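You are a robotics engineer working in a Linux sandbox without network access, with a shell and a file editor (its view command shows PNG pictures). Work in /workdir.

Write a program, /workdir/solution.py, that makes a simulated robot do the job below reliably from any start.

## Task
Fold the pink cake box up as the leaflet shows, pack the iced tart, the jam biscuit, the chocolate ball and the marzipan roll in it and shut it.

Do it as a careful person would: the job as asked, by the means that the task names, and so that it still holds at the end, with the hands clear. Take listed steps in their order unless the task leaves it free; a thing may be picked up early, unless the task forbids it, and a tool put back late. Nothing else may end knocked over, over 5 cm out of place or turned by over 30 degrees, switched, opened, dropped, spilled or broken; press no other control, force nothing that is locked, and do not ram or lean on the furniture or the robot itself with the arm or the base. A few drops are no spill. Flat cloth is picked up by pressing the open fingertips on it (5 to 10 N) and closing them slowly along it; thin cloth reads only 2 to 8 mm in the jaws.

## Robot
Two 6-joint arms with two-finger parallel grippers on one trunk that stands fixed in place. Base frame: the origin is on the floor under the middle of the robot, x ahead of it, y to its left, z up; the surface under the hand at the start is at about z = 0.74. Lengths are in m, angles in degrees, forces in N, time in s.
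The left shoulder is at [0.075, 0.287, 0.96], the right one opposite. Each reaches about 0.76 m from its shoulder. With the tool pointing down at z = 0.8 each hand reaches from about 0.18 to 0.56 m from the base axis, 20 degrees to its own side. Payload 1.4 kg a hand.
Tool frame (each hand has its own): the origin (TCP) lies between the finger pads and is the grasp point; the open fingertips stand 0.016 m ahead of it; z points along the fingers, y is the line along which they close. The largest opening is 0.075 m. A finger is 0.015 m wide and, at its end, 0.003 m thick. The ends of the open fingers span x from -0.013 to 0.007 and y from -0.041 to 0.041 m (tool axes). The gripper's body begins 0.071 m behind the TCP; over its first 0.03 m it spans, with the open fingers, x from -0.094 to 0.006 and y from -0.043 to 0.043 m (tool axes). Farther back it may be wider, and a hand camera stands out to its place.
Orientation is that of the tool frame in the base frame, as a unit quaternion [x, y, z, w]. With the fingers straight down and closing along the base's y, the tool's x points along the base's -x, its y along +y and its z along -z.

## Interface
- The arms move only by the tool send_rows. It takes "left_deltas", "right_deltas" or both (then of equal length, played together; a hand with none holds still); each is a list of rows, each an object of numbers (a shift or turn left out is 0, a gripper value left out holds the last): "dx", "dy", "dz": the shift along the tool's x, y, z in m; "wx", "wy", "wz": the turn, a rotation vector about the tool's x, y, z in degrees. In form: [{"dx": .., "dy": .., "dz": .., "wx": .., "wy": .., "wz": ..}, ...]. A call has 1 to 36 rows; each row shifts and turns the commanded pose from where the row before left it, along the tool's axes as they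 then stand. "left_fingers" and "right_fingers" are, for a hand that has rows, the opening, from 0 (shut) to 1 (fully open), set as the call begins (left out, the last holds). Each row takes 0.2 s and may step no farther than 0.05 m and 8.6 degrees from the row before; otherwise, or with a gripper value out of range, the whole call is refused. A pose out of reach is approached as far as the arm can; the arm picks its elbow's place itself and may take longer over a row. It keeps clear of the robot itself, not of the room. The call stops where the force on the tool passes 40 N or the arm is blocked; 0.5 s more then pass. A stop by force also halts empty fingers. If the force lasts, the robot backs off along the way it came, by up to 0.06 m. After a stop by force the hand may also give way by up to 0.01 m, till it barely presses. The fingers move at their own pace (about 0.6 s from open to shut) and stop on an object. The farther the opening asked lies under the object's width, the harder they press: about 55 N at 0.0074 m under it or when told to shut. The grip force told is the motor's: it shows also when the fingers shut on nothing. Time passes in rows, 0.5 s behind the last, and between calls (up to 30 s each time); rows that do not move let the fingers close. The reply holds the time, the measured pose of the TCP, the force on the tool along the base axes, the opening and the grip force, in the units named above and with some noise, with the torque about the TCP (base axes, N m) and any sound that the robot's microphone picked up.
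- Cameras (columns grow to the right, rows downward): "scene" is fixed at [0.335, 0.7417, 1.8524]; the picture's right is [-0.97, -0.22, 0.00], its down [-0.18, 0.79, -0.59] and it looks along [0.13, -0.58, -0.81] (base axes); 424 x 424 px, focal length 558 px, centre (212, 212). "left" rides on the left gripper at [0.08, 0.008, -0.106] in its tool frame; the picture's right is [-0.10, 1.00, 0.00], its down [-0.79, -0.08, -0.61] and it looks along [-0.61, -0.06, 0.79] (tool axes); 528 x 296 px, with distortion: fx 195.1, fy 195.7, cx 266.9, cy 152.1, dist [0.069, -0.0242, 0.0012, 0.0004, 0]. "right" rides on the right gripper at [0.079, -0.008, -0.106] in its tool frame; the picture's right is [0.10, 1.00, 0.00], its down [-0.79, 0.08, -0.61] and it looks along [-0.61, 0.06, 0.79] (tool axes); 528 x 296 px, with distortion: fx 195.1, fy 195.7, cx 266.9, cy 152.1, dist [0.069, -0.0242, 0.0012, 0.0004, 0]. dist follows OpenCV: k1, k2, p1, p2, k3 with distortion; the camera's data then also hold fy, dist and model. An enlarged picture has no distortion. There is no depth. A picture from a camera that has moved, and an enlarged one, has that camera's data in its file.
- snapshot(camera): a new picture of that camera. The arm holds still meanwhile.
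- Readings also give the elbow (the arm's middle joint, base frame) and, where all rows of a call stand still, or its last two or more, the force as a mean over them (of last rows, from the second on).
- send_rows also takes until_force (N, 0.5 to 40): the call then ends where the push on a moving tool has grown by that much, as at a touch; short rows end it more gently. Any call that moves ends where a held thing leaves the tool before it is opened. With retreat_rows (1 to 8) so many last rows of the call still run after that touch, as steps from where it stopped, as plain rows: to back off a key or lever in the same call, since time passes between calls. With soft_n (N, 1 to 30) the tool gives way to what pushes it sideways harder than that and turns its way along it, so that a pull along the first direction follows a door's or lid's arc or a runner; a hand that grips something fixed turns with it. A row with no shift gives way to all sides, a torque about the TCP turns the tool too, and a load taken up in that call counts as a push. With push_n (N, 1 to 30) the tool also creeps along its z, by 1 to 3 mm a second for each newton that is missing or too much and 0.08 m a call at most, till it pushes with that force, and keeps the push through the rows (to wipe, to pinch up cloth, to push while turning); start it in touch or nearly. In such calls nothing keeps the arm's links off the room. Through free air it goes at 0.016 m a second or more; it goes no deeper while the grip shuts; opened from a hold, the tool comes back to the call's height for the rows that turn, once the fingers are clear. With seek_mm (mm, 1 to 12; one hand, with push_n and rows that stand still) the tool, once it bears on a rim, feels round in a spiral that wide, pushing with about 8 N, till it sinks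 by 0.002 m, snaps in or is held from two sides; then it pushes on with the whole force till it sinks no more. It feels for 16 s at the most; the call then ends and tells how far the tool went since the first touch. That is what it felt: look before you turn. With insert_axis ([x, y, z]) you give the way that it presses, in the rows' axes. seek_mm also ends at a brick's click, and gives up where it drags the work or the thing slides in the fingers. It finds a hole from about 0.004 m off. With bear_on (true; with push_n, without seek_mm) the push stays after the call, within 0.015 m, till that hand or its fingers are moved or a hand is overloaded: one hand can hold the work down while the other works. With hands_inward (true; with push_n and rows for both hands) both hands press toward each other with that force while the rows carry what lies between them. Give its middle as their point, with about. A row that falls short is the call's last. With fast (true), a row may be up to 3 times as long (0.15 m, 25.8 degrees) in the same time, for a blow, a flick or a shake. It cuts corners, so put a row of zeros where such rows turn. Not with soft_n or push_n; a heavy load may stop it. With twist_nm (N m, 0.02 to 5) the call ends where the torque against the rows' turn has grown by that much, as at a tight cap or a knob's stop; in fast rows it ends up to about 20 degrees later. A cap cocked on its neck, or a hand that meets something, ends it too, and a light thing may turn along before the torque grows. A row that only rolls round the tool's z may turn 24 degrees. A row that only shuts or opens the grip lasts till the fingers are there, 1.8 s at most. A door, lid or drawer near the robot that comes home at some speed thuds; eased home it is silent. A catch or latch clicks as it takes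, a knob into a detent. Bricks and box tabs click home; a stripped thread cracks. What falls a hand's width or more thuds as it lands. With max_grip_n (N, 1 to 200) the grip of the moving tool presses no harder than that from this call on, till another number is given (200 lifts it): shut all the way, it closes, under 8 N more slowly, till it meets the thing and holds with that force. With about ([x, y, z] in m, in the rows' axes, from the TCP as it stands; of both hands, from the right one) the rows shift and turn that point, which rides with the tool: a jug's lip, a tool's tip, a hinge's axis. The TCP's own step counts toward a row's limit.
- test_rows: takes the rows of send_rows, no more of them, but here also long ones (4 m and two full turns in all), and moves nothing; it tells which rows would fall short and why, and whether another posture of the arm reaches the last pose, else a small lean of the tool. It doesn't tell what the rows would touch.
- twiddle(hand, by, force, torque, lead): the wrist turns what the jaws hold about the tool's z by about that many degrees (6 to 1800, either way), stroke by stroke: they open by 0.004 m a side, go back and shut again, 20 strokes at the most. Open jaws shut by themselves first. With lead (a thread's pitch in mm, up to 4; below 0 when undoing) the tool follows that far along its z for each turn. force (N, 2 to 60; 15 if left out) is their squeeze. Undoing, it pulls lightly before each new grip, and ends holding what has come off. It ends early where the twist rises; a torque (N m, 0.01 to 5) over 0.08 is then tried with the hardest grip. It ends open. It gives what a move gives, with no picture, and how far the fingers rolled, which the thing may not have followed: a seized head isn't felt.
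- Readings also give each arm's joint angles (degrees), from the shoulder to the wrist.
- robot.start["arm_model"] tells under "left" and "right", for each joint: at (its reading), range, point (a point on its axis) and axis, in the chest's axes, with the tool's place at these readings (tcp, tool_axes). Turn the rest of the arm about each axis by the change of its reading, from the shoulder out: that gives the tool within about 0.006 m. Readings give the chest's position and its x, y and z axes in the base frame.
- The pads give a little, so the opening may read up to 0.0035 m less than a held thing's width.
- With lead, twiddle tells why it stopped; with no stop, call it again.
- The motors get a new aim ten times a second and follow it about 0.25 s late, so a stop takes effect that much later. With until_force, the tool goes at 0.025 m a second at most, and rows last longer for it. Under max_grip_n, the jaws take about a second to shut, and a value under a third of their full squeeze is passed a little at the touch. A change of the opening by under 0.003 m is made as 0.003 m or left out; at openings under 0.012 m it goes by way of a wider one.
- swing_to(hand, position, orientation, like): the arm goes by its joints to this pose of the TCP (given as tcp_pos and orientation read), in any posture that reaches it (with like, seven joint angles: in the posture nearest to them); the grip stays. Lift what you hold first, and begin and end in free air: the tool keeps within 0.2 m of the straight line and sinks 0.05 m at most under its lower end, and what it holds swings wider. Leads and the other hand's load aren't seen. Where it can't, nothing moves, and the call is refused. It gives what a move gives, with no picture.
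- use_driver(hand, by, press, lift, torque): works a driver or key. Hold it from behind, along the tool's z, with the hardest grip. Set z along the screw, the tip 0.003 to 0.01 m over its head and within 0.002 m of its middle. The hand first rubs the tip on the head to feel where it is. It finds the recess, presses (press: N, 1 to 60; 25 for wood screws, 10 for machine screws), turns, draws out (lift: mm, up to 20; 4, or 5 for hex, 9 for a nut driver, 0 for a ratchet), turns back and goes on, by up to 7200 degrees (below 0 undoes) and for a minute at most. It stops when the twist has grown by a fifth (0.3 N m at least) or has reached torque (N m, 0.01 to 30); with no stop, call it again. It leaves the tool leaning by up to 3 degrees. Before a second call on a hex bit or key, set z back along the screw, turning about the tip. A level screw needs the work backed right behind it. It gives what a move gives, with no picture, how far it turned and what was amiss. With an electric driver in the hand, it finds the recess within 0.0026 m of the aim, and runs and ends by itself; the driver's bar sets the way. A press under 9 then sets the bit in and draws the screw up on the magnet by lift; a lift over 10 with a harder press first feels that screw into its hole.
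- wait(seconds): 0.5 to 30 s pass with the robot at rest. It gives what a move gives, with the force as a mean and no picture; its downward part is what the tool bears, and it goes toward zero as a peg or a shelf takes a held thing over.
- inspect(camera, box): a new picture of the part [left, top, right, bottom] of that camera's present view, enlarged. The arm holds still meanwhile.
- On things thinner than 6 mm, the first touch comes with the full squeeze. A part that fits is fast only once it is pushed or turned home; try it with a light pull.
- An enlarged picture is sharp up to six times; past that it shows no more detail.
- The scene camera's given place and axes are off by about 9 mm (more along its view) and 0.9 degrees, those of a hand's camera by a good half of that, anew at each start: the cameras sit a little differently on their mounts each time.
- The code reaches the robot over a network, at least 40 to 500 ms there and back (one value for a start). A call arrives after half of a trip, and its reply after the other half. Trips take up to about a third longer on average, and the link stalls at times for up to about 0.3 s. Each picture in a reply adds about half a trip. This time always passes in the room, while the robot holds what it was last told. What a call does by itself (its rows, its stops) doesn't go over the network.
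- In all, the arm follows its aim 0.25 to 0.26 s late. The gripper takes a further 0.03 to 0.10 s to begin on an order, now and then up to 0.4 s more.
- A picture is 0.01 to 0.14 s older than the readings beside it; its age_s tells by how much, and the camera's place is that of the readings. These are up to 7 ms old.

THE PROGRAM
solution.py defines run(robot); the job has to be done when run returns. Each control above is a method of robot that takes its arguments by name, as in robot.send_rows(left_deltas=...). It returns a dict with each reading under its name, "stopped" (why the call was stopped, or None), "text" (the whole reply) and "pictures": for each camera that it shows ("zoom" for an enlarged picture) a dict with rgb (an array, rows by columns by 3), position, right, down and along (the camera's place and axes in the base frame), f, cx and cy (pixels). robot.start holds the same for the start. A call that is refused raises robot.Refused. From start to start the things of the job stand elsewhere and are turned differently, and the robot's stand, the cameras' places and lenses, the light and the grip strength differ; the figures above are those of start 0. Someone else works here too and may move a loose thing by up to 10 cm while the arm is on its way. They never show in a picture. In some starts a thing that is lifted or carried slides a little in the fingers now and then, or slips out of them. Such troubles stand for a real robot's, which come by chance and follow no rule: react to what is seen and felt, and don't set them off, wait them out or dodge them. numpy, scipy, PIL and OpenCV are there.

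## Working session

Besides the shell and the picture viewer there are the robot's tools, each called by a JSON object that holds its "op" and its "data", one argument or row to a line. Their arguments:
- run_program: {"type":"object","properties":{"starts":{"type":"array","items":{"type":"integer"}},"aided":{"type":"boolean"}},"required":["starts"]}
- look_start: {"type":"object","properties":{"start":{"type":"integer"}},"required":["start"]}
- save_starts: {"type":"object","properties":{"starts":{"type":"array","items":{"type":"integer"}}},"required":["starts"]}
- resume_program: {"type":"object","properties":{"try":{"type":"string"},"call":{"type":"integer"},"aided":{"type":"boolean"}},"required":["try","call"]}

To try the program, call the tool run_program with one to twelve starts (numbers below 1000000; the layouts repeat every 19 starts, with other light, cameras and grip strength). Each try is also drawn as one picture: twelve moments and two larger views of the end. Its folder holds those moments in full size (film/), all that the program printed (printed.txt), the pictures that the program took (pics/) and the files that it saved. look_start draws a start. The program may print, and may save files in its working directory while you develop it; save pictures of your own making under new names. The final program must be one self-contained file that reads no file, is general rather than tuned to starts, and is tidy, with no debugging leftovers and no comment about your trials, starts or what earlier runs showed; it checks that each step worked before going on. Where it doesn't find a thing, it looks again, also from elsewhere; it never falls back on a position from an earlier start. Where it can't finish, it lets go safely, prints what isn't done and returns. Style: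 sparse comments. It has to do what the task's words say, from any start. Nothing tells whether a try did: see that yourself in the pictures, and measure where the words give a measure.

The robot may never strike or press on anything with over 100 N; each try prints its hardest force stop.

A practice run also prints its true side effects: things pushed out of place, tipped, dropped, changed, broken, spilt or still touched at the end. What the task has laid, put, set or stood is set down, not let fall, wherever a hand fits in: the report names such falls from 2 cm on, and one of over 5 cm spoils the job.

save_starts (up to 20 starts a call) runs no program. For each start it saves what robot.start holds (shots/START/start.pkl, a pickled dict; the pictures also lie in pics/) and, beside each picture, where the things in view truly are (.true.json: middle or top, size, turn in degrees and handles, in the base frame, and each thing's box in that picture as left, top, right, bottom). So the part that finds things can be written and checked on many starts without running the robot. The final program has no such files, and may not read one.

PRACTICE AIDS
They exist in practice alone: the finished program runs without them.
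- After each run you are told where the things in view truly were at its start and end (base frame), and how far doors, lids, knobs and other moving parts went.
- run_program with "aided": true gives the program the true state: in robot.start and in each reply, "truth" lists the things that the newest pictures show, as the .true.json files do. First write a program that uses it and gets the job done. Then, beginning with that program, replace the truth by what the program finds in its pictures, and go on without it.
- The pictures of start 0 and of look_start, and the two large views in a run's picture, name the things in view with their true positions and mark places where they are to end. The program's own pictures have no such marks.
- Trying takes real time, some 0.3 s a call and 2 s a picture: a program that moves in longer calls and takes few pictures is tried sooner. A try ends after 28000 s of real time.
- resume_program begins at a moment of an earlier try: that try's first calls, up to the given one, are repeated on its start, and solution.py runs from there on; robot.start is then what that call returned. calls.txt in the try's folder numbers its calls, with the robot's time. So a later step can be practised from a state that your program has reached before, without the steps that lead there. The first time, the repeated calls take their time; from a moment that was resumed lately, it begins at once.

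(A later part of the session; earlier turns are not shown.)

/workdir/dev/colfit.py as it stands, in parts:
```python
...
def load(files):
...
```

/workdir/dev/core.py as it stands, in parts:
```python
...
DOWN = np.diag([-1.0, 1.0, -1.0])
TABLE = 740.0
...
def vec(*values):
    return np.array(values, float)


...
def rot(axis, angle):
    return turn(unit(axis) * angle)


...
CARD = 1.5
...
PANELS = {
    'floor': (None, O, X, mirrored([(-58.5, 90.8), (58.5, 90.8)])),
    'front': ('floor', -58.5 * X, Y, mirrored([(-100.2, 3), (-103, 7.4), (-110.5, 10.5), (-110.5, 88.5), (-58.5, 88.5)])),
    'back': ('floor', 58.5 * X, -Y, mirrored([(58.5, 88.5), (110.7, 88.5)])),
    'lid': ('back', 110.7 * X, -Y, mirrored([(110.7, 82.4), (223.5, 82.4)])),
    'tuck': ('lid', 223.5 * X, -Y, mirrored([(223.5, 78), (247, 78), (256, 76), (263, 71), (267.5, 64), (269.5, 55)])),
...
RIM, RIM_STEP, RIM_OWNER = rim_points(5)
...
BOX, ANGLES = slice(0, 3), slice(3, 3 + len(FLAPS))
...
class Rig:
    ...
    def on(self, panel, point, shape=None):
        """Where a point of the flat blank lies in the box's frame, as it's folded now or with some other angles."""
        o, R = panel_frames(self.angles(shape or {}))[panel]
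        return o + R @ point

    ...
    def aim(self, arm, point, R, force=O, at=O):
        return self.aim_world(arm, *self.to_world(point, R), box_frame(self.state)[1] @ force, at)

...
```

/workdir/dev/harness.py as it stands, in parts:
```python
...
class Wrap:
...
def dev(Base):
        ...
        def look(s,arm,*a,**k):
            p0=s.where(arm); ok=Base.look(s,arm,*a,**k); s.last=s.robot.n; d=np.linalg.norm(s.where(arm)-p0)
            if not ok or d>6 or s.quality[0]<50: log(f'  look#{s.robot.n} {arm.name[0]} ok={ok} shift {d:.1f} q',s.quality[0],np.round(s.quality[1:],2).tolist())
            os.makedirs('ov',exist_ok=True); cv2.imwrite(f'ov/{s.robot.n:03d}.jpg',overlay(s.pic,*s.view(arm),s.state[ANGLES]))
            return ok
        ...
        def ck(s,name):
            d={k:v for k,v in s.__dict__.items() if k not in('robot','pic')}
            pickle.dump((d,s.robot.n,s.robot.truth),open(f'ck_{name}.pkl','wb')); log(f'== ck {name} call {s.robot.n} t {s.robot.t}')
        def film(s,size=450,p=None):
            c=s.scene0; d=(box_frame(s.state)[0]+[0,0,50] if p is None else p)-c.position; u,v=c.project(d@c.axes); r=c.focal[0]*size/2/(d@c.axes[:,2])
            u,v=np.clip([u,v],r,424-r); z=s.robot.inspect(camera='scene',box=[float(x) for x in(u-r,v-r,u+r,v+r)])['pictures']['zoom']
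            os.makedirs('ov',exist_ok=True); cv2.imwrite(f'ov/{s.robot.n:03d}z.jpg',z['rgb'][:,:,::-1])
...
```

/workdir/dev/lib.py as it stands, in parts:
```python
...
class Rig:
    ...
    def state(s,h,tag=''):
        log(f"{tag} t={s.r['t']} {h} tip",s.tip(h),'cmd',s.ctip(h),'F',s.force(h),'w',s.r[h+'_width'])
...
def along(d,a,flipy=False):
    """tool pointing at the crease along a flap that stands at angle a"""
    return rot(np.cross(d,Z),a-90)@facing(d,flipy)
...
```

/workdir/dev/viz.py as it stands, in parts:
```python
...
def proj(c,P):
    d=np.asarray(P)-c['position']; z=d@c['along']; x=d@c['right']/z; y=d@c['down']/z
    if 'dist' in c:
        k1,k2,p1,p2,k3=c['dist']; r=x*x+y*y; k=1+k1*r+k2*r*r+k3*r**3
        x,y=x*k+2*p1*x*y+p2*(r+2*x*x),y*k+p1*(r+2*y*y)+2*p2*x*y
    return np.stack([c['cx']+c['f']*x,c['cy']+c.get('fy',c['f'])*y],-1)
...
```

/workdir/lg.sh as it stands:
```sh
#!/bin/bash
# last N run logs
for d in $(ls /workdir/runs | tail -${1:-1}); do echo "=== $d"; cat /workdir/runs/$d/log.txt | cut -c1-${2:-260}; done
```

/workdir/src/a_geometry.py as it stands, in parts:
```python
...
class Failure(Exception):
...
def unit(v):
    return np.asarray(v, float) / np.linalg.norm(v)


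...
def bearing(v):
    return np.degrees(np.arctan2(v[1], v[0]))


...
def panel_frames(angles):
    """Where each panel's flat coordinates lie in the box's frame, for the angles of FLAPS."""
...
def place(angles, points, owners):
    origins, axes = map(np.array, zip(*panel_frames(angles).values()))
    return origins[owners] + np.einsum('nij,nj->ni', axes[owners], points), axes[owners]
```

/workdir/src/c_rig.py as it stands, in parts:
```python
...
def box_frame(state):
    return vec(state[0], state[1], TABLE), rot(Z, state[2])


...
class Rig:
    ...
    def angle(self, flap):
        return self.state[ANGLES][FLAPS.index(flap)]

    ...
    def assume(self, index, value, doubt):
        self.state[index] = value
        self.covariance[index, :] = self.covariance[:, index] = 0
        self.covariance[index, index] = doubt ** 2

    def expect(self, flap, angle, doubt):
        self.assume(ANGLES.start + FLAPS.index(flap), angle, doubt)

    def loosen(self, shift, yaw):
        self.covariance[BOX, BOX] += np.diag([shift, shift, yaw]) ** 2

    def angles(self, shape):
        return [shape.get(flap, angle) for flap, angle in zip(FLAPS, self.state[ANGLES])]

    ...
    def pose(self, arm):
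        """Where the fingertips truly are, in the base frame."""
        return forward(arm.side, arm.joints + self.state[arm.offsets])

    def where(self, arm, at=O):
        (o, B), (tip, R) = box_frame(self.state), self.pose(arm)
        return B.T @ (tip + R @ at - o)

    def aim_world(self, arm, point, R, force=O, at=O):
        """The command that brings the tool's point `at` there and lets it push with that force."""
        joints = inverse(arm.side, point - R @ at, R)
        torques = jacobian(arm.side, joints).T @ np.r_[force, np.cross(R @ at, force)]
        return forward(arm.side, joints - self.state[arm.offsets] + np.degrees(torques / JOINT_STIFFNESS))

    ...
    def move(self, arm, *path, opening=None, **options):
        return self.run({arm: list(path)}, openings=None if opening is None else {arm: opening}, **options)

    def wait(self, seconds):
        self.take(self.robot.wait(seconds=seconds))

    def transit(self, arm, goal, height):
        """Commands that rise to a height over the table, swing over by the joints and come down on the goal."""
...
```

```bash
cd /workdir && cat src/b_vision.py && cat dev/dbg.py && ./lg.sh 1 && ls start0/pics
```

```text
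# ---------------------------------------------------------------- pictures

class Picture:
    def __init__(self, data):
        self.rgb = np.asarray(data['rgb'])
        self.position = np.array(data['position']) * 1000
        self.axes = Rotation.from_matrix(np.c_[data['right'], data['down'], data['along']]).as_matrix()
        self.focal = vec(data['f'], data.get('fy', data['f']))
        self.centre = vec(data['cx'], data['cy']) - 0.5
        self.distortion = np.array(data.get('dist', [0] * 5), float)
        self.smooth = cv2.GaussianBlur(self.rgb.astype(np.float32), (0, 0), 0.7)
        logs = np.log(self.smooth + 8)
        self.pinkness = 0.6 * logs[..., 0] + logs[..., 2] - 1.6 * logs[..., 1]
        self.brightness = self.smooth.max(2)
        self.dark = self.brightness < 0.45 * np.percentile(self.brightness, 75)
        reddish = (logs[..., 0] > logs[..., 1] + 0.15) & (self.brightness > 45)
        candidates = self.pinkness[reddish & (self.pinkness > 0.12) & (self.brightness > 90)]
        self.pinkness -= np.median(candidates) if len(candidates) > 500 else 0.25
        self.pink = reddish & (self.pinkness > -0.11)
        self.evidence = np.where(self.pink, 1, np.where(self.dark, 0, -1)).astype(np.int8)

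    def project(self, points):
        """Pixels of points given in the camera's axes."""
        xy = points[..., :2] / np.maximum(points[..., 2:], 2)
        r2 = np.minimum(np.sum(xy * xy, -1, keepdims=True), 3)
        k1, k2, p1, p2, _ = self.distortion
        xy = xy * (1 + k1 * r2 + k2 * r2 * r2 + 2 * (xy @ [p2, p1])[..., None] * (r2 < 3)) + r2 * [p2, p1]
        return self.centre + self.focal * xy

    def rays(self, pixels):
        K = np.array([[self.focal[0], 0, self.centre[0]], [0, self.focal[1], self.centre[1]], [0, 0, 1]])
        xy = cv2.undistortPoints(np.asarray(pixels, float).reshape(-1, 1, 2), K, self.distortion).reshape(-1, 2)
        return np.c_[xy, np.ones(len(xy))]

    def holds(self, pixels, border=0):
        return np.all((pixels >= border) & (pixels <= np.array(self.rgb.shape[1::-1]) - 1 - border), -1)

    def lookup(self, image, pixels):
        """The image's value at each pixel, 0 outside of it."""
        inside = self.holds(pixels)
        u, v = np.moveaxis(np.rint(pixels * inside[..., None]).astype(int), -1, 0)
        return image[v, u] * inside

    def silhouette(self, position, axes, angles):
        pixels = self.project((place(angles, RIM, RIM_OWNER)[0] - position) @ axes)
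        pixels = np.int32(np.clip(pixels, -2e4, 2e4) * 8)
        mask = np.zeros(self.rgb.shape[:2], np.uint8)
        for i in range(len(PANELS)):
            cv2.fillPoly(mask, [pixels[RIM_OWNER == i]], 1, shift=3)
        return mask

    def agreement(self, position, axes, angles):
        return int(np.sum(self.evidence * self.silhouette(position, axes, angles)))

    def match_outline(self, position, axes, angles, span):
        """The rim points on the box's silhouette, with the pixel and normal of the pink edge nearest to each."""
        points, frames = place(angles, RIM + RIM_STEP / 2, RIM_OWNER)
        facing = np.sign(np.sum(frames[:, :, 2] * (position - points), 1))[:, None]
        points = points + facing * frames[:, :, 2] * CARD / 2
        pixels = self.project((points - position) @ axes)
        ahead = points + 0.2 * np.einsum('nij,nj->ni', frames, RIM_STEP)
        normals = (self.project((ahead - position) @ axes) - pixels)[:, ::-1] * [-1, 1]
        normals /= np.linalg.norm(normals, axis=1, keepdims=True) + 1e-9
        mask = self.silhouette(position, axes, angles).astype(int)
        side = self.lookup(mask, pixels - 3.5 * normals) - self.lookup(mask, pixels + 3.5 * normals)
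        use = np.flatnonzero((side != 0) & self.holds(pixels, 5) & ((points - position) @ axes[:, 2] > 40))
        pixels, normals = pixels[use], normals[use] * side[use, None]
        offsets = np.arange(-span - 3, span + 3.1, 0.5)
        where = np.moveaxis(pixels[:, None] + offsets[:, None] * normals[:, None], -1, 0)[::-1]
        pinkness = map_coordinates(self.pinkness, where, order=1, mode='nearest')
        brightness = map_coordinates(self.brightness, where, order=1, mode='nearest')
        slope = -2 * gaussian_filter1d(pinkness, 2, order=1, axis=1)
        usable = (np.roll(brightness, -6, 1) > 0.6 * np.roll(brightness, 6, 1)) & (np.roll(pinkness, 6, 1) > -0.13)
        usable[:, :6] = usable[:, -6:] = False
        best = np.argmax(slope * usable * np.exp(-0.35 * (offsets / span) ** 2), 1).clip(1, len(offsets) - 2)
        rows = np.arange(len(use))
        a, b, c = (slope[rows, best + k] for k in (-1, 0, 1))
        shift = offsets[best] + np.clip(0.25 * (a - c) / np.minimum(a - 2 * b + c, -1e-9), -0.5, 0.5)
        found = (b > 0.035) & usable[rows, best]
        local = (RIM + RIM_STEP / 2 + facing * Z * CARD / 2)[use][found]
        return local, RIM_OWNER[use][found], (pixels + shift[:, None] * normals)[found], normals[found]

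    def fingertips(self, expected):
        """The pixels where the flanks of the two open fingers meet, or None against a busy background."""
        grey = cv2.GaussianBlur(self.rgb.astype(np.float32).max(2), (0, 0), 0.5)
        tips = []
        for u0, v0 in np.rint(expected).astype(int):
            patch = grey[v0 - 22:v0 + 45, u0 - 35:u0 + 36]
            finger, ground = np.percentile(patch[-12:], 10), np.median(patch[:15])
            labels = cv2.connectedComponents(np.uint8(patch < finger + 0.45 * (ground - finger)))[1]
            if not labels[-1].any():
                return None
            blob = labels == np.bincount(labels[-1][labels[-1] > 0]).argmax()
            top = np.flatnonzero(blob.any(1))[0]
            if not 2 <= top <= 42:
                return None
            rows, flanks = np.arange(top + 4, top + 20), []
            for row in rows:
                columns = np.flatnonzero(blob[row])
                if columns[0] < 5 or columns[-1] > 65:
                    return None
                for column, way in ((columns[0], -1), (columns[-1], 1)):
                    profile = patch[row, column + way * np.arange(-2, 5)]
                    low, high = min(profile[:3].min(), patch[row, columns].min() + 15), profile[-2:].mean()
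                    below = np.flatnonzero(profile[:-1] < (low + high) / 2)
                    if len(below) == 0 or high - low < 25:
                        return None
                    k = below[-1]
                    part = ((low + high) / 2 - profile[k]) / max(profile[k + 1] - profile[k], 1e-3)
                    flanks.append(column + way * (k - 2 + part))
            flanks = np.reshape(flanks, (-1, 2))
            slopes, starts = np.polyfit(rows, flanks, 1)
            if np.std(rows[:, None] * slopes + starts - flanks, 0).max() > 0.5:
                return None
            row = (7 - (starts[1] - starts[0])) / (slopes[1] - slopes[0])
            tips.append((u0 - 35 + np.mean(slopes * row + starts), v0 - 22 + row))
        return np.array(tips)


def fit_box(picture, position, axes, angles, covariance, spans):
    """Corrects the camera's pose in the box's frame and the flaps' angles, whose joint covariance is given.
    Returns the correction, its covariance and how many rim points agree with it."""
    prior = np.linalg.inv(covariance)
    change, information, inliers = np.zeros(len(prior)), prior, 0
    for span in spans:
        p, R, a = position + change[:3], turn(change[3:6]) @ axes, angles + change[6:]
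        local, owners, pixels, normals = picture.match_outline(p, R, a, span)
        if len(local) < 12:
            return change, np.linalg.inv(information), 0

        def misfit(d):
            points = place(angles + d[6:], local, owners)[0] - position - d[:3]
            return np.sum((picture.project(points @ turn(d[3:6]) @ axes) - pixels) * normals, 1)

        error = misfit(change)
        J = np.array([(misfit(change + 0.01 * e) - error) / 0.01 for e in np.eye(len(prior))]).T
        error, origin = error - J @ change, change
        for k in range(10):
            weights = 0.4 / (1 + ((error + J @ change) / max(0.8, span / 3 * 0.75 ** k)) ** 2)
            information = J.T @ (J * weights[:, None]) + prior
            change = -np.linalg.solve(information, J.T @ (weights * error))
        inliers = int(np.sum(np.abs(misfit(change)) < 1.3))
        if span <= 6 and np.abs(J @ (change - origin)).max() < 0.5:
            break
    return change, np.linalg.inv(information), inliers


def search_box(views, angles, centre, reach, yaws):
    """The box poses (x, y, yaw) around centre that best cover the pink in views of (picture, position, axes)."""
    points = place(angles, FACE, FACE_OWNER)[0]
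    shifts = np.mgrid[-reach:reach + 1:12, -reach:reach + 1:12, 0:1].reshape(3, -1).T + vec(*centre[:2], TABLE)
    best = []
    for yaw in yaws:
        score = 0
        for picture, position, axes in views:
            worth = cv2.GaussianBlur(np.where(picture.evidence < 0, -2, picture.evidence).astype(np.float32), (0, 0), 3)
            seen = np.float32((shifts - position) @ axes)[:, None] + np.float32(points @ rot(Z, yaw).T @ axes)
            score = score + picture.lookup(worth, picture.project(seen)).sum(1)
        best.append((score.max(), *shifts[score.argmax(), :2], yaw))
    best = np.array(best)
    peaks = (best[:, 0] >= np.roll(best[:, 0], 1)) & (best[:, 0] >= np.roll(best[:, 0], -1))
    return best[peaks][np.argsort(-best[peaks, 0])][:3, 1:]


from core import *
import core,time,pickle
np.set_printoptions(suppress=True,precision=1,linewidth=200)
LOG=[None]
def log(*a):
    if LOG[0] is None: LOG[0]=open('log.txt','w')
    print(*a,file=LOG[0],flush=True)
def tname(f):
    w=f.split()
    if len(w)==1: return {'front':'front wall','back':'back wall','lid':'lid','tuck':'tuck flap'}[f]
    return w[0]+' '+{'outer':'outer wall','top':'wall top','inner':'inner wall','wing':'lid wing'}.get(w[1],' '.join(w[1:]))
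def short(f): return ''.join(w[0] for w in f.split()) if ' ' in f else f
def overlay(pic,p,R,angles,k=1.5):
    im=cv2.resize(pic.rgb[:,:,::-1],None,fx=k,fy=k,interpolation=cv2.INTER_CUBIC)
    px=np.clip(pic.project((place(angles,RIM,RIM_OWNER)[0]-p)@R),-2e3,2e3)
    for i in range(len(PANELS)): cv2.polylines(im,[np.int32(((px[RIM_OWNER==i]+.5)*k-.5)*16)],True,(255,255,0),1,cv2.LINE_AA,4)
    return im
def show(s):
    z=s.R[:,2]; return f"{s.arm.name[0]} p{np.rint(s.points[0]).astype(int).tolist()} yaw{bearing(-s.R[:,0]):.0f} lean{np.degrees(np.arccos(-z[2])):.0f}@{bearing(z):.0f} room{s.room:.0f}"
=== 025_start0
11 16s t32 l [-42.1  40.1   3.1] f [ -2.6  -0.3 -22.3] w62 | front=13(5) | [405 150   6]  [401 148   6]
13 19s held l [-42.   40.    3.1] f [ -2.6  -0.3 -22.3] w62 | front=13(5) | [405 150   6]  [401 148   6]
16 22s rest l [-46.1  40.   40.8] f [ 0.1 -0.3  0.5] w75 | front=13(5) | [405 150   6]  [401 148   6]
25 33s t32 l [-41.   38.    1.7] f [ -2.4  -0.4 -21.5] w62 | front=46(14) | [403 150   7]  [398 149   6]
27 36s held l [-40.8  38.8   1.5] f [ -2.4  -0.3 -21.5] w62 | front=46(14) | [403 150   7]  [398 149   6]
30 38s rest l [-45.5  39.7  40.1] f [ 0.5 -0.1  1. ] w75 | front=21(14) | [403 150   7]  [398 149   6]
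39 49s t32 l [-38.6  39.    0.8] f [ -2.2  -0.4 -20.5] w62 | front=53(22) | [402 149   7]  [397 149   7]
41 52s held l [-38.5  39.    0.8] f [ -2.2  -0.4 -20.6] w62 | front=52(22) | [402 149   7]  [397 149   7]
44 54s rest l [-42.3  38.7  40.6] f [ 0.3 -0.   0.8] w75 | front=26(22) | [402 149   7]  [397 149   7]
53 67s t32 l [  1.2 128.6  -0.1] f [  0.9   3.  -19.5] w62 | front=26(26) lt=4(0) li=-1(2) | [402 151   7]  [398 150   7]
55 70s held l [  1.3 128.8   0.1] f [  1.    3.  -19.4] w62 | front=26(26) lt=4(0) li=-1(2) | [402 151   7]  [398 150   7]
58 73s rest l [ -0.8 134.6  39.5] f [-0.2 -1.   1.5] w75 | front=26(26) lt=5(0) li=-1(2) | [402 151   7]  [398 150   7]
67 84s t32 l [  2.4 130.3  -0.6] f [  1.    2.9 -19.1] w62 | front=26(26) lt=5(5) | [401 153   7]  [397 152   7]
69 87s held l [  2.3 130.5  -0.6] f [  1.    2.8 -19. ] w62 | front=26(26) lt=5(5) | [401 153   7]  [397 152   7]
72 89s rest l [  0.8 137.7  40.5] f [-0.1 -1.2  1.2] w74 | front=26(26) lt=5(5) | [401 153   7]  [397 152   7]
81 100s t32 l [  2.  129.   -0.3] f [  1.    3.1 -19.2] w62 | front=26(25) lt=5(5) | [401 155   7]  [397 154   7]
83 103s held l [  2.  129.1  -0.3] f [  1.    3.  -19.2] w62 | front=26(25) lt=5(5) | [401 155   7]  [397 154   7]
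86 106s rest l [  1.1 136.2  39.7] f [-0.1 -1.2  1.3] w74 | front=26(25) lt=5(5) | [401 155   7]  [397 154   7]
000_left.json
000_left.png
000_right.json
000_right.png
000_scene.json
000_scene.png
```

View /workdir/start0/pics/000_scene.png

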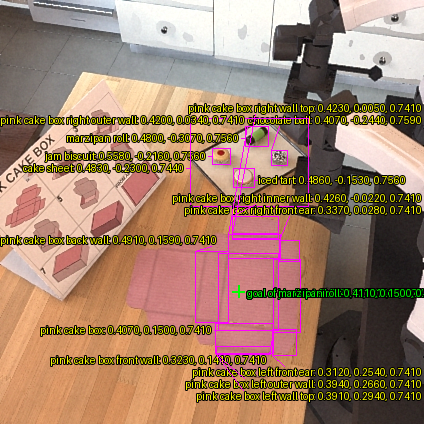

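```bash
cd /workdir && python3 - <<'E'
import json
names=set()
for s in range(19):
    T={}
    for c in ('scene','left','right'):
        for t in json.load(open(f'shots/{s}/pics/000_{c}.true.json'))['things']: T[t['name']]=t
    names|=set(T)
    f=lambda n:(lambda t:(round(t['centre'][0]*1e3),round(t['centre'][1]*1e3),round(t['yaw'])) if t else None)(T.get(n))
    print(s,f('pink cake box'),f('cake sheet'),[ (n,f(n)) for n in T if not n.startswith('pink') and n not in('cake sheet','iced tart','jam biscuit','chocolate ball','marzipan roll')])
E
ls dev tmp | head -60; sed -n 1,40p dev/ortho.py
```

```text
0 (407, 150, -84) (483, -230, -41) []
1 (386, 184, -56) None []
2 (370, 208, -114) None []
3 (323, 160, -58) None []
4 (306, 146, -55) (353, -266, -14) []
5 (488, 182, -62) (578, -306, 103) []
6 (306, 212, -71) (352, -159, -98) []
7 (316, 155, -111) (314, -255, -88) []
8 (335, 270, -84) (389, -232, -125) []
9 (344, 248, -80) (266, -185, 2) []
10 (304, 107, -93) None []
11 (336, 183, -122) None []
12 (324, 172, -120) None []
13 (364, 221, -141) None []
14 (372, 250, -90) None []
15 (350, 167, -110) (345, -246, -36) []
16 (458, 169, -88) (565, -167, 95) []
17 (336, 229, -94) (400, -181, -33) []
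18 (466, 186, -95) None []
dev:
__pycache__
build.py
caps.npy
col1.pkl
colchk.py
colfit.py
colfit2.py
colfit3.py
colfit4.py
colfit5.py
core.py
d1.py
dbg.py
design.py
harness.py
kin.py
lib.py
ortho.py
t1.py
t10.py
t11.py
t2.py
t3.py
t4.py
t5.py
t6.py
t7.py
t8.py
t9.py
vis.py
viz.py

tmp:
a.png
b.png
blank.png
c.png
cal.pkl
import sys,json
from viz import *
from vis import outlines
ims=[]
for s in range(19):
    xs=np.arange(1.05,0.1,-0.004); ys=np.arange(0.7,-0.55,-0.004); YY,XX=np.meshgrid(ys,xs); P=np.dstack([XX,YY,np.full_like(XX,0.74)])
    out=np.zeros(XX.shape+(3,),np.uint8); T={}
    for cam in ('left','right','scene'):
        c=load(f'../shots/{s}/pics/000_{cam}.png')
        for t in json.load(open(f'../shots/{s}/pics/000_{cam}.true.json'))['things']: T[t['name']]=t
        d=P-c['position']; z=d@c['along']; uv=proj(c,P).astype(np.float32)-.5; H,W=c['rgb'].shape[:2]
        r=np.hypot(d@c['right'],d@c['down'])/np.maximum(z,1e-3)
        ok=(z>0.02)&(r<1.6)&(uv[...,0]>0)&(uv[...,0]<W-1)&(uv[...,1]>0)&(uv[...,1]<H-1)
        im=cv2.remap(c['rgb'][:,:,::-1].copy(),uv[...,0],uv[...,1],cv2.INTER_LINEAR)
        if cam=='scene': ok&=(im.max(2)>75)|(out.max(2)==0)
        out[ok]=im[ok]
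    px=lambda p:(int((0.7-p[1])/0.004),int((1.05-p[0])/0.004))
    b=T['pink cake box']; B=rot(Z,b['yaw']+90)
    for n,Q in outlines({}).items(): cv2.polylines(out,[np.array([px(q) for q in Q@B.T+b['centre']])],True,(255,0,255),1)
    for y in (0.3,-0.3): cv2.circle(out,px((0.06,y)),int(0.486/0.004),(0,255,0),1)
    cv2.line(out,px((0.1,0)),px((1.05,0)),(255,255,0),1)
    cv2.putText(out,str(s),(3,14),0,0.5,(0,255,255),2); ims.append(out)
ims.append(np.zeros_like(out))
cv2.imwrite('../tmp/a.png',np.vstack([np.hstack(ims[i:i+5]) for i in range(0,20,5)]))
```

```bash
cd /workdir/dev && python3 - <<'E'
from viz import *
import json
ims=[]
for s in range(19):
    xs=np.arange(0.9,0.1,-0.004); ys=np.arange(0.7,-0.45,-0.004); YY,XX=np.meshgrid(ys,xs); P=np.dstack([XX,YY,np.full_like(XX,0.74)])
    out=np.zeros(XX.shape+(3,),np.uint8)
    for cam in ('left','right','scene'):
        c=load(f'../shots/{s}/pics/000_{cam}.png')
        d=P-c['position']; z=d@c['along']; uv=proj(c,P).astype(np.float32)-.5; H,W=c['rgb'].shape[:2]
        r=np.hypot(d@c['right'],d@c['down'])/np.maximum(z,1e-3)
        ok=(z>0.02)&(r<1.6)&(uv[...,0]>0)&(uv[...,0]<W-1)&(uv[...,1]>0)&(uv[...,1]<H-1)
        im=cv2.remap(c['rgb'][:,:,::-1].copy(),uv[...,0],uv[...,1],cv2.INTER_LINEAR)
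        if cam=='scene': ok&=(im.max(2)>75)|(out.max(2)==0)
        out[ok]=im[ok]
    px=lambda p:(int((0.7-p[1])/0.004),int((0.9-p[0])/0.004))
    cv2.rectangle(out,px((0.6,0.55)),px((0.2,0.03)),(0,255,0),1)
    cv2.putText(out,str(s),(3,14),0,0.5,(0,255,255),2); ims.append(out)
ims.append(np.zeros_like(out))
cv2.imwrite('../tmp/a.png',np.vstack([np.hstack(ims[i:i+5]) for i in range(0,20,5)]))
E
```

```text
(no output)
```

View /workdir/tmp/a.png

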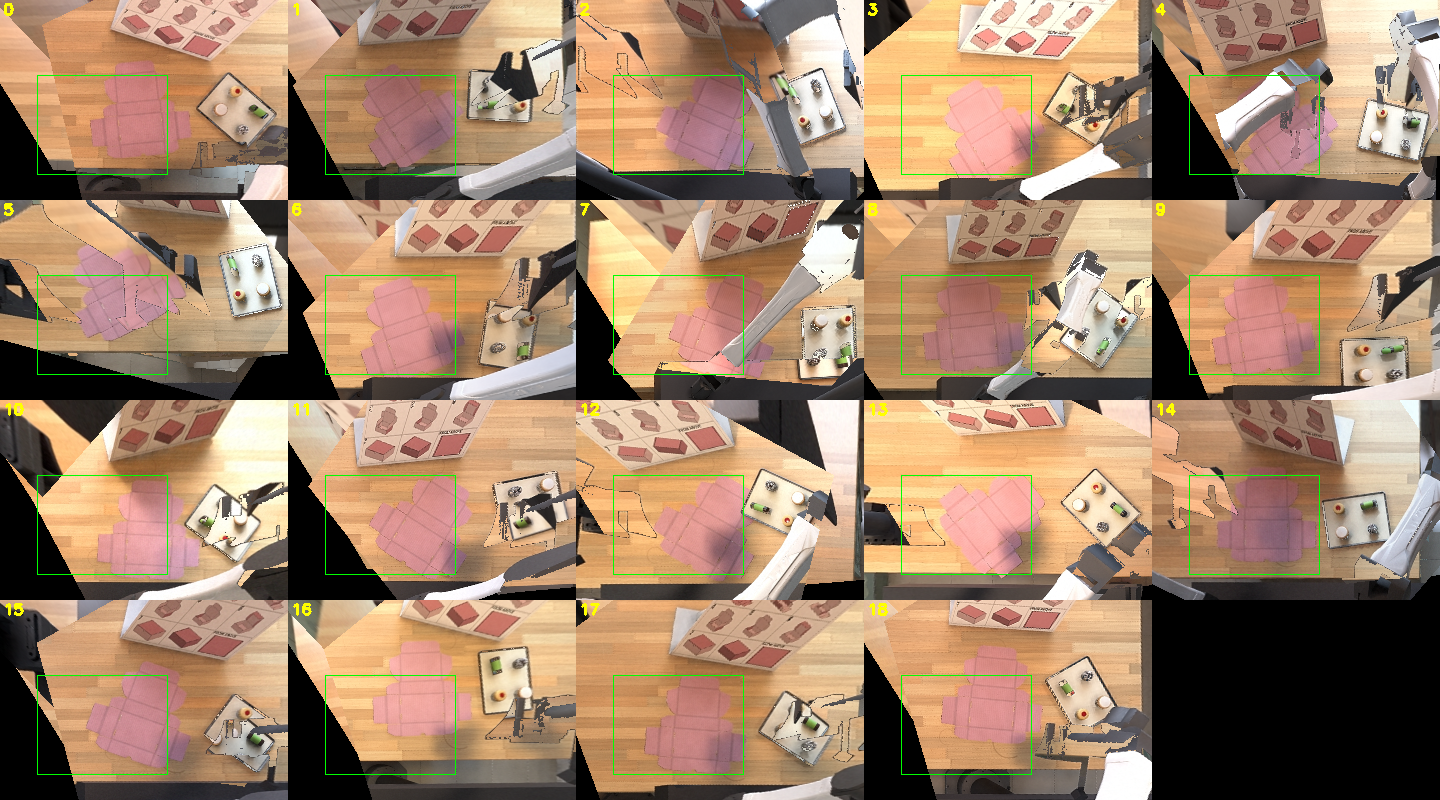

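```bash
cd /workdir && cp src/d_hands.py dev/old_hands.py && cp src/e_fold.py dev/old_fold.py && cat dev/build.py && cat > src/d_hands.py <<'E'
# ---------------------------------------------------------------- moves; poses are in the box's frame unless named otherwise

FREE_NEAR, FREE_FAR, FREE_RIGHT = 178, 640, 32


def hand(yaw, toward=X, lean=0):
    """Tool axes, fingers down: the camera behind the heading yaw, the tips swung by lean toward a direction."""
    return rot(np.cross(toward, Z), lean) @ rot(Z, yaw) @ DOWN


def pad(R, direction, opening=75):
    """The tool's point at the end of the finger pad that lies toward a direction."""
    return np.sign(R[:, 1] @ direction) * opening / 2 * Y


def lower_corner(R):
    return np.clip(-60 * R[2, 0], -5, 5) * X


def astride(inward, camera_side, skew=0):
    """Tool axes, on the flat blank, with a pad on each face of the card and the fingers pointing inward."""
    return rot(Z, skew) @ np.c_[camera_side, np.cross(inward, camera_side), inward]


def family(flap):
    return [flap] + [name for child, panel in PANELS.items() if panel[0] == flap for name in family(child)]


class Hands(Rig):
    def note(self, *a):
        pass

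    def rim(self):
        return place(self.state[ANGLES], RIM, RIM_OWNER)[0]

    def held(self, panel, point, R, shape=None):
        """The pose of a hand that holds a panel at a point of the flat blank."""
        o, F = panel_frames(self.angles(shape or {}))[panel]
        return o + F @ point, F @ R

    def go(self, arm, *poses, force=O, at=O, **options):
        return self.move(arm, *[self.aim(arm, *pose, force, at) for pose in poses], **options)

    def travel(self, arm, goal, opening):
        height = max(self.rim()[:, 2].max(), 40) + 30
        return self.move(arm, *self.transit(arm, goal, height), opening=opening, step=40, swing=8.2)

    def park(self, arm):
        self.travel(arm, (vec(300, 460 if arm is self.left else -300, 950), DOWN), None)

    def hover(self, arm, point, R, scans=(), at=O):
        """Goes to a pose by the box with open fingers and checks from there where the box is."""
        for _ in range(3):
            self.travel(arm, self.aim(arm, point, R, at=at), 75)
            if not self.look(arm, scans):
                raise Failure('the box is lost from sight')
            if np.linalg.norm(self.where(arm, at) - point) < 15:
                return
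        raise Failure(f'the {arm.name} hand does not get to the box')

    def pin(self, arm, spot, R, force=18):
        """Holds the card down with the shut fingers."""
        at = lower_corner(R)
        self.hover(arm, spot + 70 * Z, R, at=at)
        self.go(arm, (spot + 60 * Z, R), at=at, opening=0, pause=1)
        self.go(arm, (spot + 11 * Z, R), at=at, step=20)
        self.move(arm, *[self.aim(arm, spot + CARD * Z, R, -f * Z, at) for f in (0, force)], step=5)

    def rise(self, arm, height=70, opening=None):
        tip, R = self.pose(arm)
        top = vec(*tip[:2], max(tip[2], TABLE + height))
        self.move(arm, self.aim_world(arm, tip, R), self.aim_world(arm, top, R), opening=opening)

    def in_free_area(self, x, y, yaw):
        """The nearest pose at which the box keeps off the robot, the tray and the leaflet."""
        reach = self.rim() @ rot(Z, yaw).T
        x = max(min(x, self.far - reach[:, 0].max()), FREE_NEAR - reach[:, 0].min())
        return vec(x, max(y, FREE_RIGHT - reach[:, 1].min()), yaw)

    def carry(self, arm, pose, goal, force=O):
        """Takes the box along to a pose (x, y, yaw) with a hand that holds it."""
        start, path = self.state[BOX].copy(), []
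        for share in np.linspace(0, 1, 2 + int(abs(goal[2] - start[2]) / 12)):
            self.state[BOX] = self.in_free_area(*(start + share * (goal - start)))
            path.append(self.aim(arm, *pose, force))
        self.move(arm, *path, step=14, swing=5, pause=1)
        self.loosen(5, 3)

    def drag(self, goal, force=6):
        """Slides the flat blank's middle to a place (x, y)."""
        arm, R = self.left, hand(-self.state[2])
        self.pin(arm, O, R, force)
        spot, shift = self.where(arm) * [1, 1, 0] + CARD * Z, np.r_[goal - self.state[:2], 0]
        self.state[:2] = goal
        self.go(arm, (spot, R), force=force * (0.5 * box_frame(self.state)[1].T @ unit(shift) - Z), step=12, pause=1)
        self.rise(arm)
        self.loosen(10, 5)
E
cat > src/e_fold.py <<'E'
# ---------------------------------------------------------------- folding

class Folder(Hands):
    def pinch(self, arm, flap, edge, outward, camera_side, tilt, press=24, squeeze=16):
        """Bends a flat flap up: one finger stands on the panel behind it, the other takes its edge along."""
        axis, level = np.cross(outward, Z), hand(bearing(-camera_side))
        R = rot(axis, -1.2) @ level
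        middle = lambda height: (self.on(flap, edge) * [1, 1, 0] - 33 * outward + height * Z, R)
        self.hover(arm, *middle(55), [(flap, 0, 50)])
        self.go(arm, middle(10), step=15)
        self.look(arm)
        self.move(arm, *[self.aim(arm, *middle(CARD / 2), -f * Z) for f in (0, press)], step=5)
        self.move(arm, opening=0, max_grip_n=squeeze)
        self.note('squeezed', arm)
        at = pad(R, -outward, arm.width + 2)
        anchor, R = self.where(arm, at) * [1, 1, 0] + CARD * Z, rot(axis, tilt) @ level
        self.go(arm, (anchor, R), force=-press * Z, at=at, swing=8)
        self.note('tilted', arm, at)
        self.wait(2)
        self.note('held', arm, at)
        self.go(arm, (anchor + 2 * Z, R), at=at, opening=75, max_grip_n=200)
        self.go(arm, (anchor + 40 * Z, R), at=at)
        self.loosen(3, 2)
        self.expect(flap, 20, 12)
        self.look(arm, [(flap, 0, 50)])
        self.note('rest', arm, at)

    def take_hold(self, arm, flap, point, R, angle, opening=66):
        """Reaches under a flap that stands a little off the table and grips it by its faces."""
        tip, R = self.held(flap, point, R, {flap: angle})
        self.hover(arm, tip - 50 * R[:, 2], R)
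        self.go(arm, (tip - 28 * R[:, 2], R), opening=opening)
        self.go(arm, (tip, R), step=8)
        self.note('around', arm)
        self.move(arm, opening=0)
        self.note('gripped', arm)
        self.expect(flap, angle, 5)
        self.loosen(4, 2)
E
python3 dev/build.py && cat > solution.py <<'E'
import sys; sys.path.insert(0,'/workdir/dev')
from harness import *
@guard
def run(robot):
    g=dev(Folder)(robot); L,R=g.left,g.right; g.far=660
    t=g.robot.truth['pink cake box']
    for i,v in enumerate((t['centre'][0]*1000,t['centre'][1]*1000,t['yaw']+90)): g.assume(i,v,(8,8,2)[i])
    g.park(R); g.park(L)
    if g.state[0]<365: g.drag(vec(378,g.state[1]))
    for k in range(3):
        g.pinch(L,'front',vec(-110.5,30,0),-X,Y,32)
        if g.angle('front')>20: break
    g.ck('pinched')
    P,A=vec(-58.5-29,30,0),astride(X,Y)
    g.take_hold(L,'front',P,A,55)
    H=lambda a:g.held('front',P,A,{'front':a})
    g.go(L,*map(H,(60,70,80,90)),force=-8*Z,step=10); g.expect('front',90,3); g.note('up',L)
    g.carry(L,(g.where(L)+3*Z,H(90)[1]),vec(400,170,80)); g.note('carried',L); g.film()
    g.go(L,*map(H,range(90,146,5)),force=-10*Z,step=10); g.note('over',L); g.film()
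    g.wait(8); g.note('held',L)
    g.go(L,*map(H,range(140,89,-10)),force=-4*Z); g.note('back',L)
    g.move(L,opening=75); g.rise(L,90); g.expect('front',86,8); g.look(L,[('front',40,120)]); g.note('done',L); g.ck('front')
E
```

```text
import glob
open('/workdir/dev/core.py','w').write(''.join(open(f).read() for f in sorted(glob.glob('/workdir/src/*.py'))))
```

{"op": "run_program", "data": {
  "starts": [0],
  "aided": true
}}

```text
start 0: the program ran to its end; ended at 106 s after 66 calls; force stops 0; side effects: none; picture: runs/026_start0/film.png
truly, at the start (base frame, m): pink cake box middle [0.407, 0.15, 0.741], turned -84.0 degrees; iced tart middle [0.486, -0.153, 0.756], turned -41.0 degrees; pink cake box inside top [0.411, 0.15, 0.742], turned -84.0 degrees; jam biscuit middle [0.558, -0.216, 0.756], turned -41.0 degrees; chocolate ball middle [0.407, -0.244, 0.759], turned -41.0 degrees; marzipan roll middle [0.48, -0.307, 0.756], turned -35.0 degrees; cake sheet middle [0.483, -0.23, 0.744], turned -41.0 degrees; pink cake box front wall middle [0.323, 0.141, 0.741], turned to 0.0 degrees (shut 90.0, open 0.0); pink cake box right front ear middle [0.337, 0.028, 0.741], turned to -0.0 degrees (shut 90.0, open 0.0); pink cake box left front ear middle [0.312, 0.254, 0.741], turned to -0.0 degrees (shut 90.0, open 0.0); pink cake box right inner wall middle [0.426, -0.022, 0.741], turned to 0.0 degrees (shut 90.0, open 0.0); pink cake box right outer wall middle [0.42, 0.034, 0.741], turned to -0.0 degrees (shut 90.0, open 0.0); pink cake box right wall top middle [0.423, 0.005, 0.741], turned to 0.0 degrees (shut 90.0, open 0.0); pink cake box left outer wall middle [0.394, 0.266, 0.741], turned to -0.0 degrees (shut 90.0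, open 0.0); pink cake box left wall top middle [0.391, 0.294, 0.741], turned to 0.0 degrees (shut 90.0, open 0.0); pink cake box back wall middle [0.491, 0.159, 0.741], turned to -0.0 degrees (shut 90.0, open 0.0)
truly, at the end (base frame, m): pink cake box middle [0.409, 0.175, 0.741], turned -10.0 degrees; iced tart middle [0.486, -0.153, 0.756], turned -41.0 degrees; pink cake box inside top [0.409, 0.179, 0.742], turned -10.0 degrees; jam biscuit middle [0.558, -0.216, 0.756], turned -41.0 degrees; chocolate ball middle [0.407, -0.244, 0.759], turned -41.0 degrees; marzipan roll middle [0.48, -0.307, 0.756], turned -35.0 degrees; pink cake box front wall middle [0.398, 0.115, 0.767], turned to 85.7 degrees (shut 90.0, open 0.0); pink cake box left front ear middle [0.286, 0.134, 0.765], turned to -1.2 degrees (shut 90.0, open 0.0); pink cake box left outer wall middle [0.293, 0.195, 0.741], turned to 0.4 degrees (shut 90.0, open 0.0); pink cake box left wall top middle [0.266, 0.2, 0.741], turned to -0.0 degrees (shut 90.0, open 0.0); pink cake box right front ear middle [0.511, 0.095, 0.765], turned to -1.2 degrees (shut 90.0, open 0.0); pink cake box back wall middle [0.423, 0.258, 0.741], turned to -0.1 degrees (shut 90.0, open 0.0); pink cake box left inner wall middle [0.238, 0.205, 0.741], turned to -0.1 degrees (shut 90.0, open 0.0); pink cake box left back ear middle [0.311, 0.276, 0.741], turned to 0.8 degrees (shut 90.0, open 0.0); pink cake box right outer wall middle [0.524, 0.155, 0.741], turned to 0.5 degrees (shut 90.0, open 0.0); pink cake box right wall top middle [0.552, 0.15, 0.741], turned to -0.1 degrees (shut 90.0, open 0.0)
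truly, parts that move: pink cake box front wall turns from 90 (shut) to 0 (open) degrees: 0 at the start, 0 to 144 on the way, 85.7 at the end; pink cake box right front ear turns from 90 (shut) to 0 (open) degrees: -0 at the start, -6.9 to -0 on the way, -1.2 at the end; pink cake box left front ear turns from 90 (shut) to 0 (open) degrees: -0 at the start, -6.9 to -0 on the way, -1.2 at the end; pink cake box right inner wall turns from 90 (shut) to 0 (open) degrees: 0 at the start, 0 to 0 on the way, 0 at the end; pink cake box right outer wall turns from 90 (shut) to 0 (open) degrees: -0 at the start, -0 to 0.6 on the way, 0.5 at the end; pink cake box right wall top turns from 90 (shut) to 0 (open) degrees: 0 at the start, -0.1 to 0 on the way, -0.1 at the end; pink cake box left outer wall turns from 90 (shut) to 0 (open) degrees: -0 at the start, -0 to 1.3 on the way, 0.4 at the end; pink cake box left wall top turns from 90 (shut) to 0 (open) degrees: 0 at the start, 0 to 0.1 on the way, -0 at the end
```

```bash
cd /workdir && ./lg.sh 1
```

```text
=== 026_start0
9 19s squeezed l [-79.7  28.8  -0. ] f [  0.7   0.2 -23.7] w67 |  | [405 150   6]  [403 147   6]
11 21s tilted l [-37.8  26.5  -3.7] f [ -2.5  -0.4 -22.5] w46 | front=15(0) | [405 149   6]  [403 147   6]
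13 24s held l [-21.   22.6 -13.6] f [ -2.7  -1.  -19.7] w0 | front=15(0) | [401 147   6]  [403 147   6]
  look#16 l ok=True shift 7.4 q 102 [0.0, 0.03]
16 26s rest l [-40.8  27.3  36.4] f [0.8 0.2 1.5] w74 | front=15(18) | [402 147   6]  [397 146   6]
23 40s squeezed l [-76.9  28.8  -1.4] f [  0.5   0.1 -22.6] w68 | front=15(18) | [399 147   6]  [396 147   6]
25 42s tilted l [-39.3  27.1  -3.7] f [ -2.   -0.3 -21.8] w54 | front=51(18) | [407 146   6]  [396 147   6]
27 45s held l [-38.9  27.6  -1.3] f [ -2.4  -0.1 -23.3] w49 | front=26(18) | [410 147   6]  [396 147   6]
  # 29 ['left hand out of reach, approached as far as the arm can: row 1 (row 1: joint 4 at its end (1 is at the shoulder); short by 0.007 m and 0.0 degrees)']
  look#30 l ok=True shift 8.3 q 59 [0.0, 0.08]
30 47s rest l [-65.   48.3  69.8] f [ 0.  -0.1  0.3] w75 | front=26(11) | [411 147   6]  [399 141   7]
  look#32 l ok=True shift 6.7 q 110 [0.0, 0.01]
37 61s squeezed l [-74.7  27.7  -1.8] f [  0.5   0.3 -22. ] w66 | front=26(29) | [408 147   6]  [402 145   7]
39 62s tilted l [-34.7  27.5  -3.5] f [ -2.1  -0.5 -20.9] w54 | front=75(29) | [408 147   6]  [402 145   7]
41 66s held l [-23.9  24.9 -14. ] f [ -1.9  -0.8 -17.5] w6 | front=118(29) | [410 146   5]  [402 145   7]
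44 68s rest l [-43.3  26.9  41.5] f [0.4 0.3 1.4] w75 | front=60(14) | [412 147   5]  [403 145   6]
== ck pinched call 44 t 68.0
49 75s around l [-74.2  31.   26.4] f [-0.3  0.2 -0.9] w66 | front=60(13) | [412 147   5]  [401 146   6]
51 76s gripped l [-73.5  30.1  26.2] f [-0.8  0.1 -0.1] w1 | front=53(13) | [414 147   5]  [401 146   6]
53 79s up l [-58.2  29.4  30.5] f [-0.4 -0.1 -7.9] w1 | front=88(90) | [412 147   5]  [401 146   6]
55 86s carried l [-57.8  28.8  36.5] f [-0.3  0.5 -0.7] w1 | front=88(90) | [411 173  79] tilt2 [400 170  80]
58 90s over l [-30.9  30.3  16.1] f [-1.2  0.1 -9.6] w2 | front=144(90) lfe=-5(0) rfe=-4(-0) | [409 176  81]  [400 170  80]
61 99s held l [-30.9  30.3  15.9] f [-1.2  0.  -9.6] w2 | front=144(90) lfe=-7(0) rfe=-7(-0) | [409 176  81]  [400 170  80]
63 102s back l [-57.6  29.7  31.3] f [ 0.2  0.3 -3.7] w1 | front=90(90) | [409 175  80]  [400 170  80]
66 105s done l [-55.5  32.9  89.1] f [-0.1  0.2  1.1] w74 | front=86(85) | [409 175  80]  [401 170  80]
== ck front call 66 t 105.4
```

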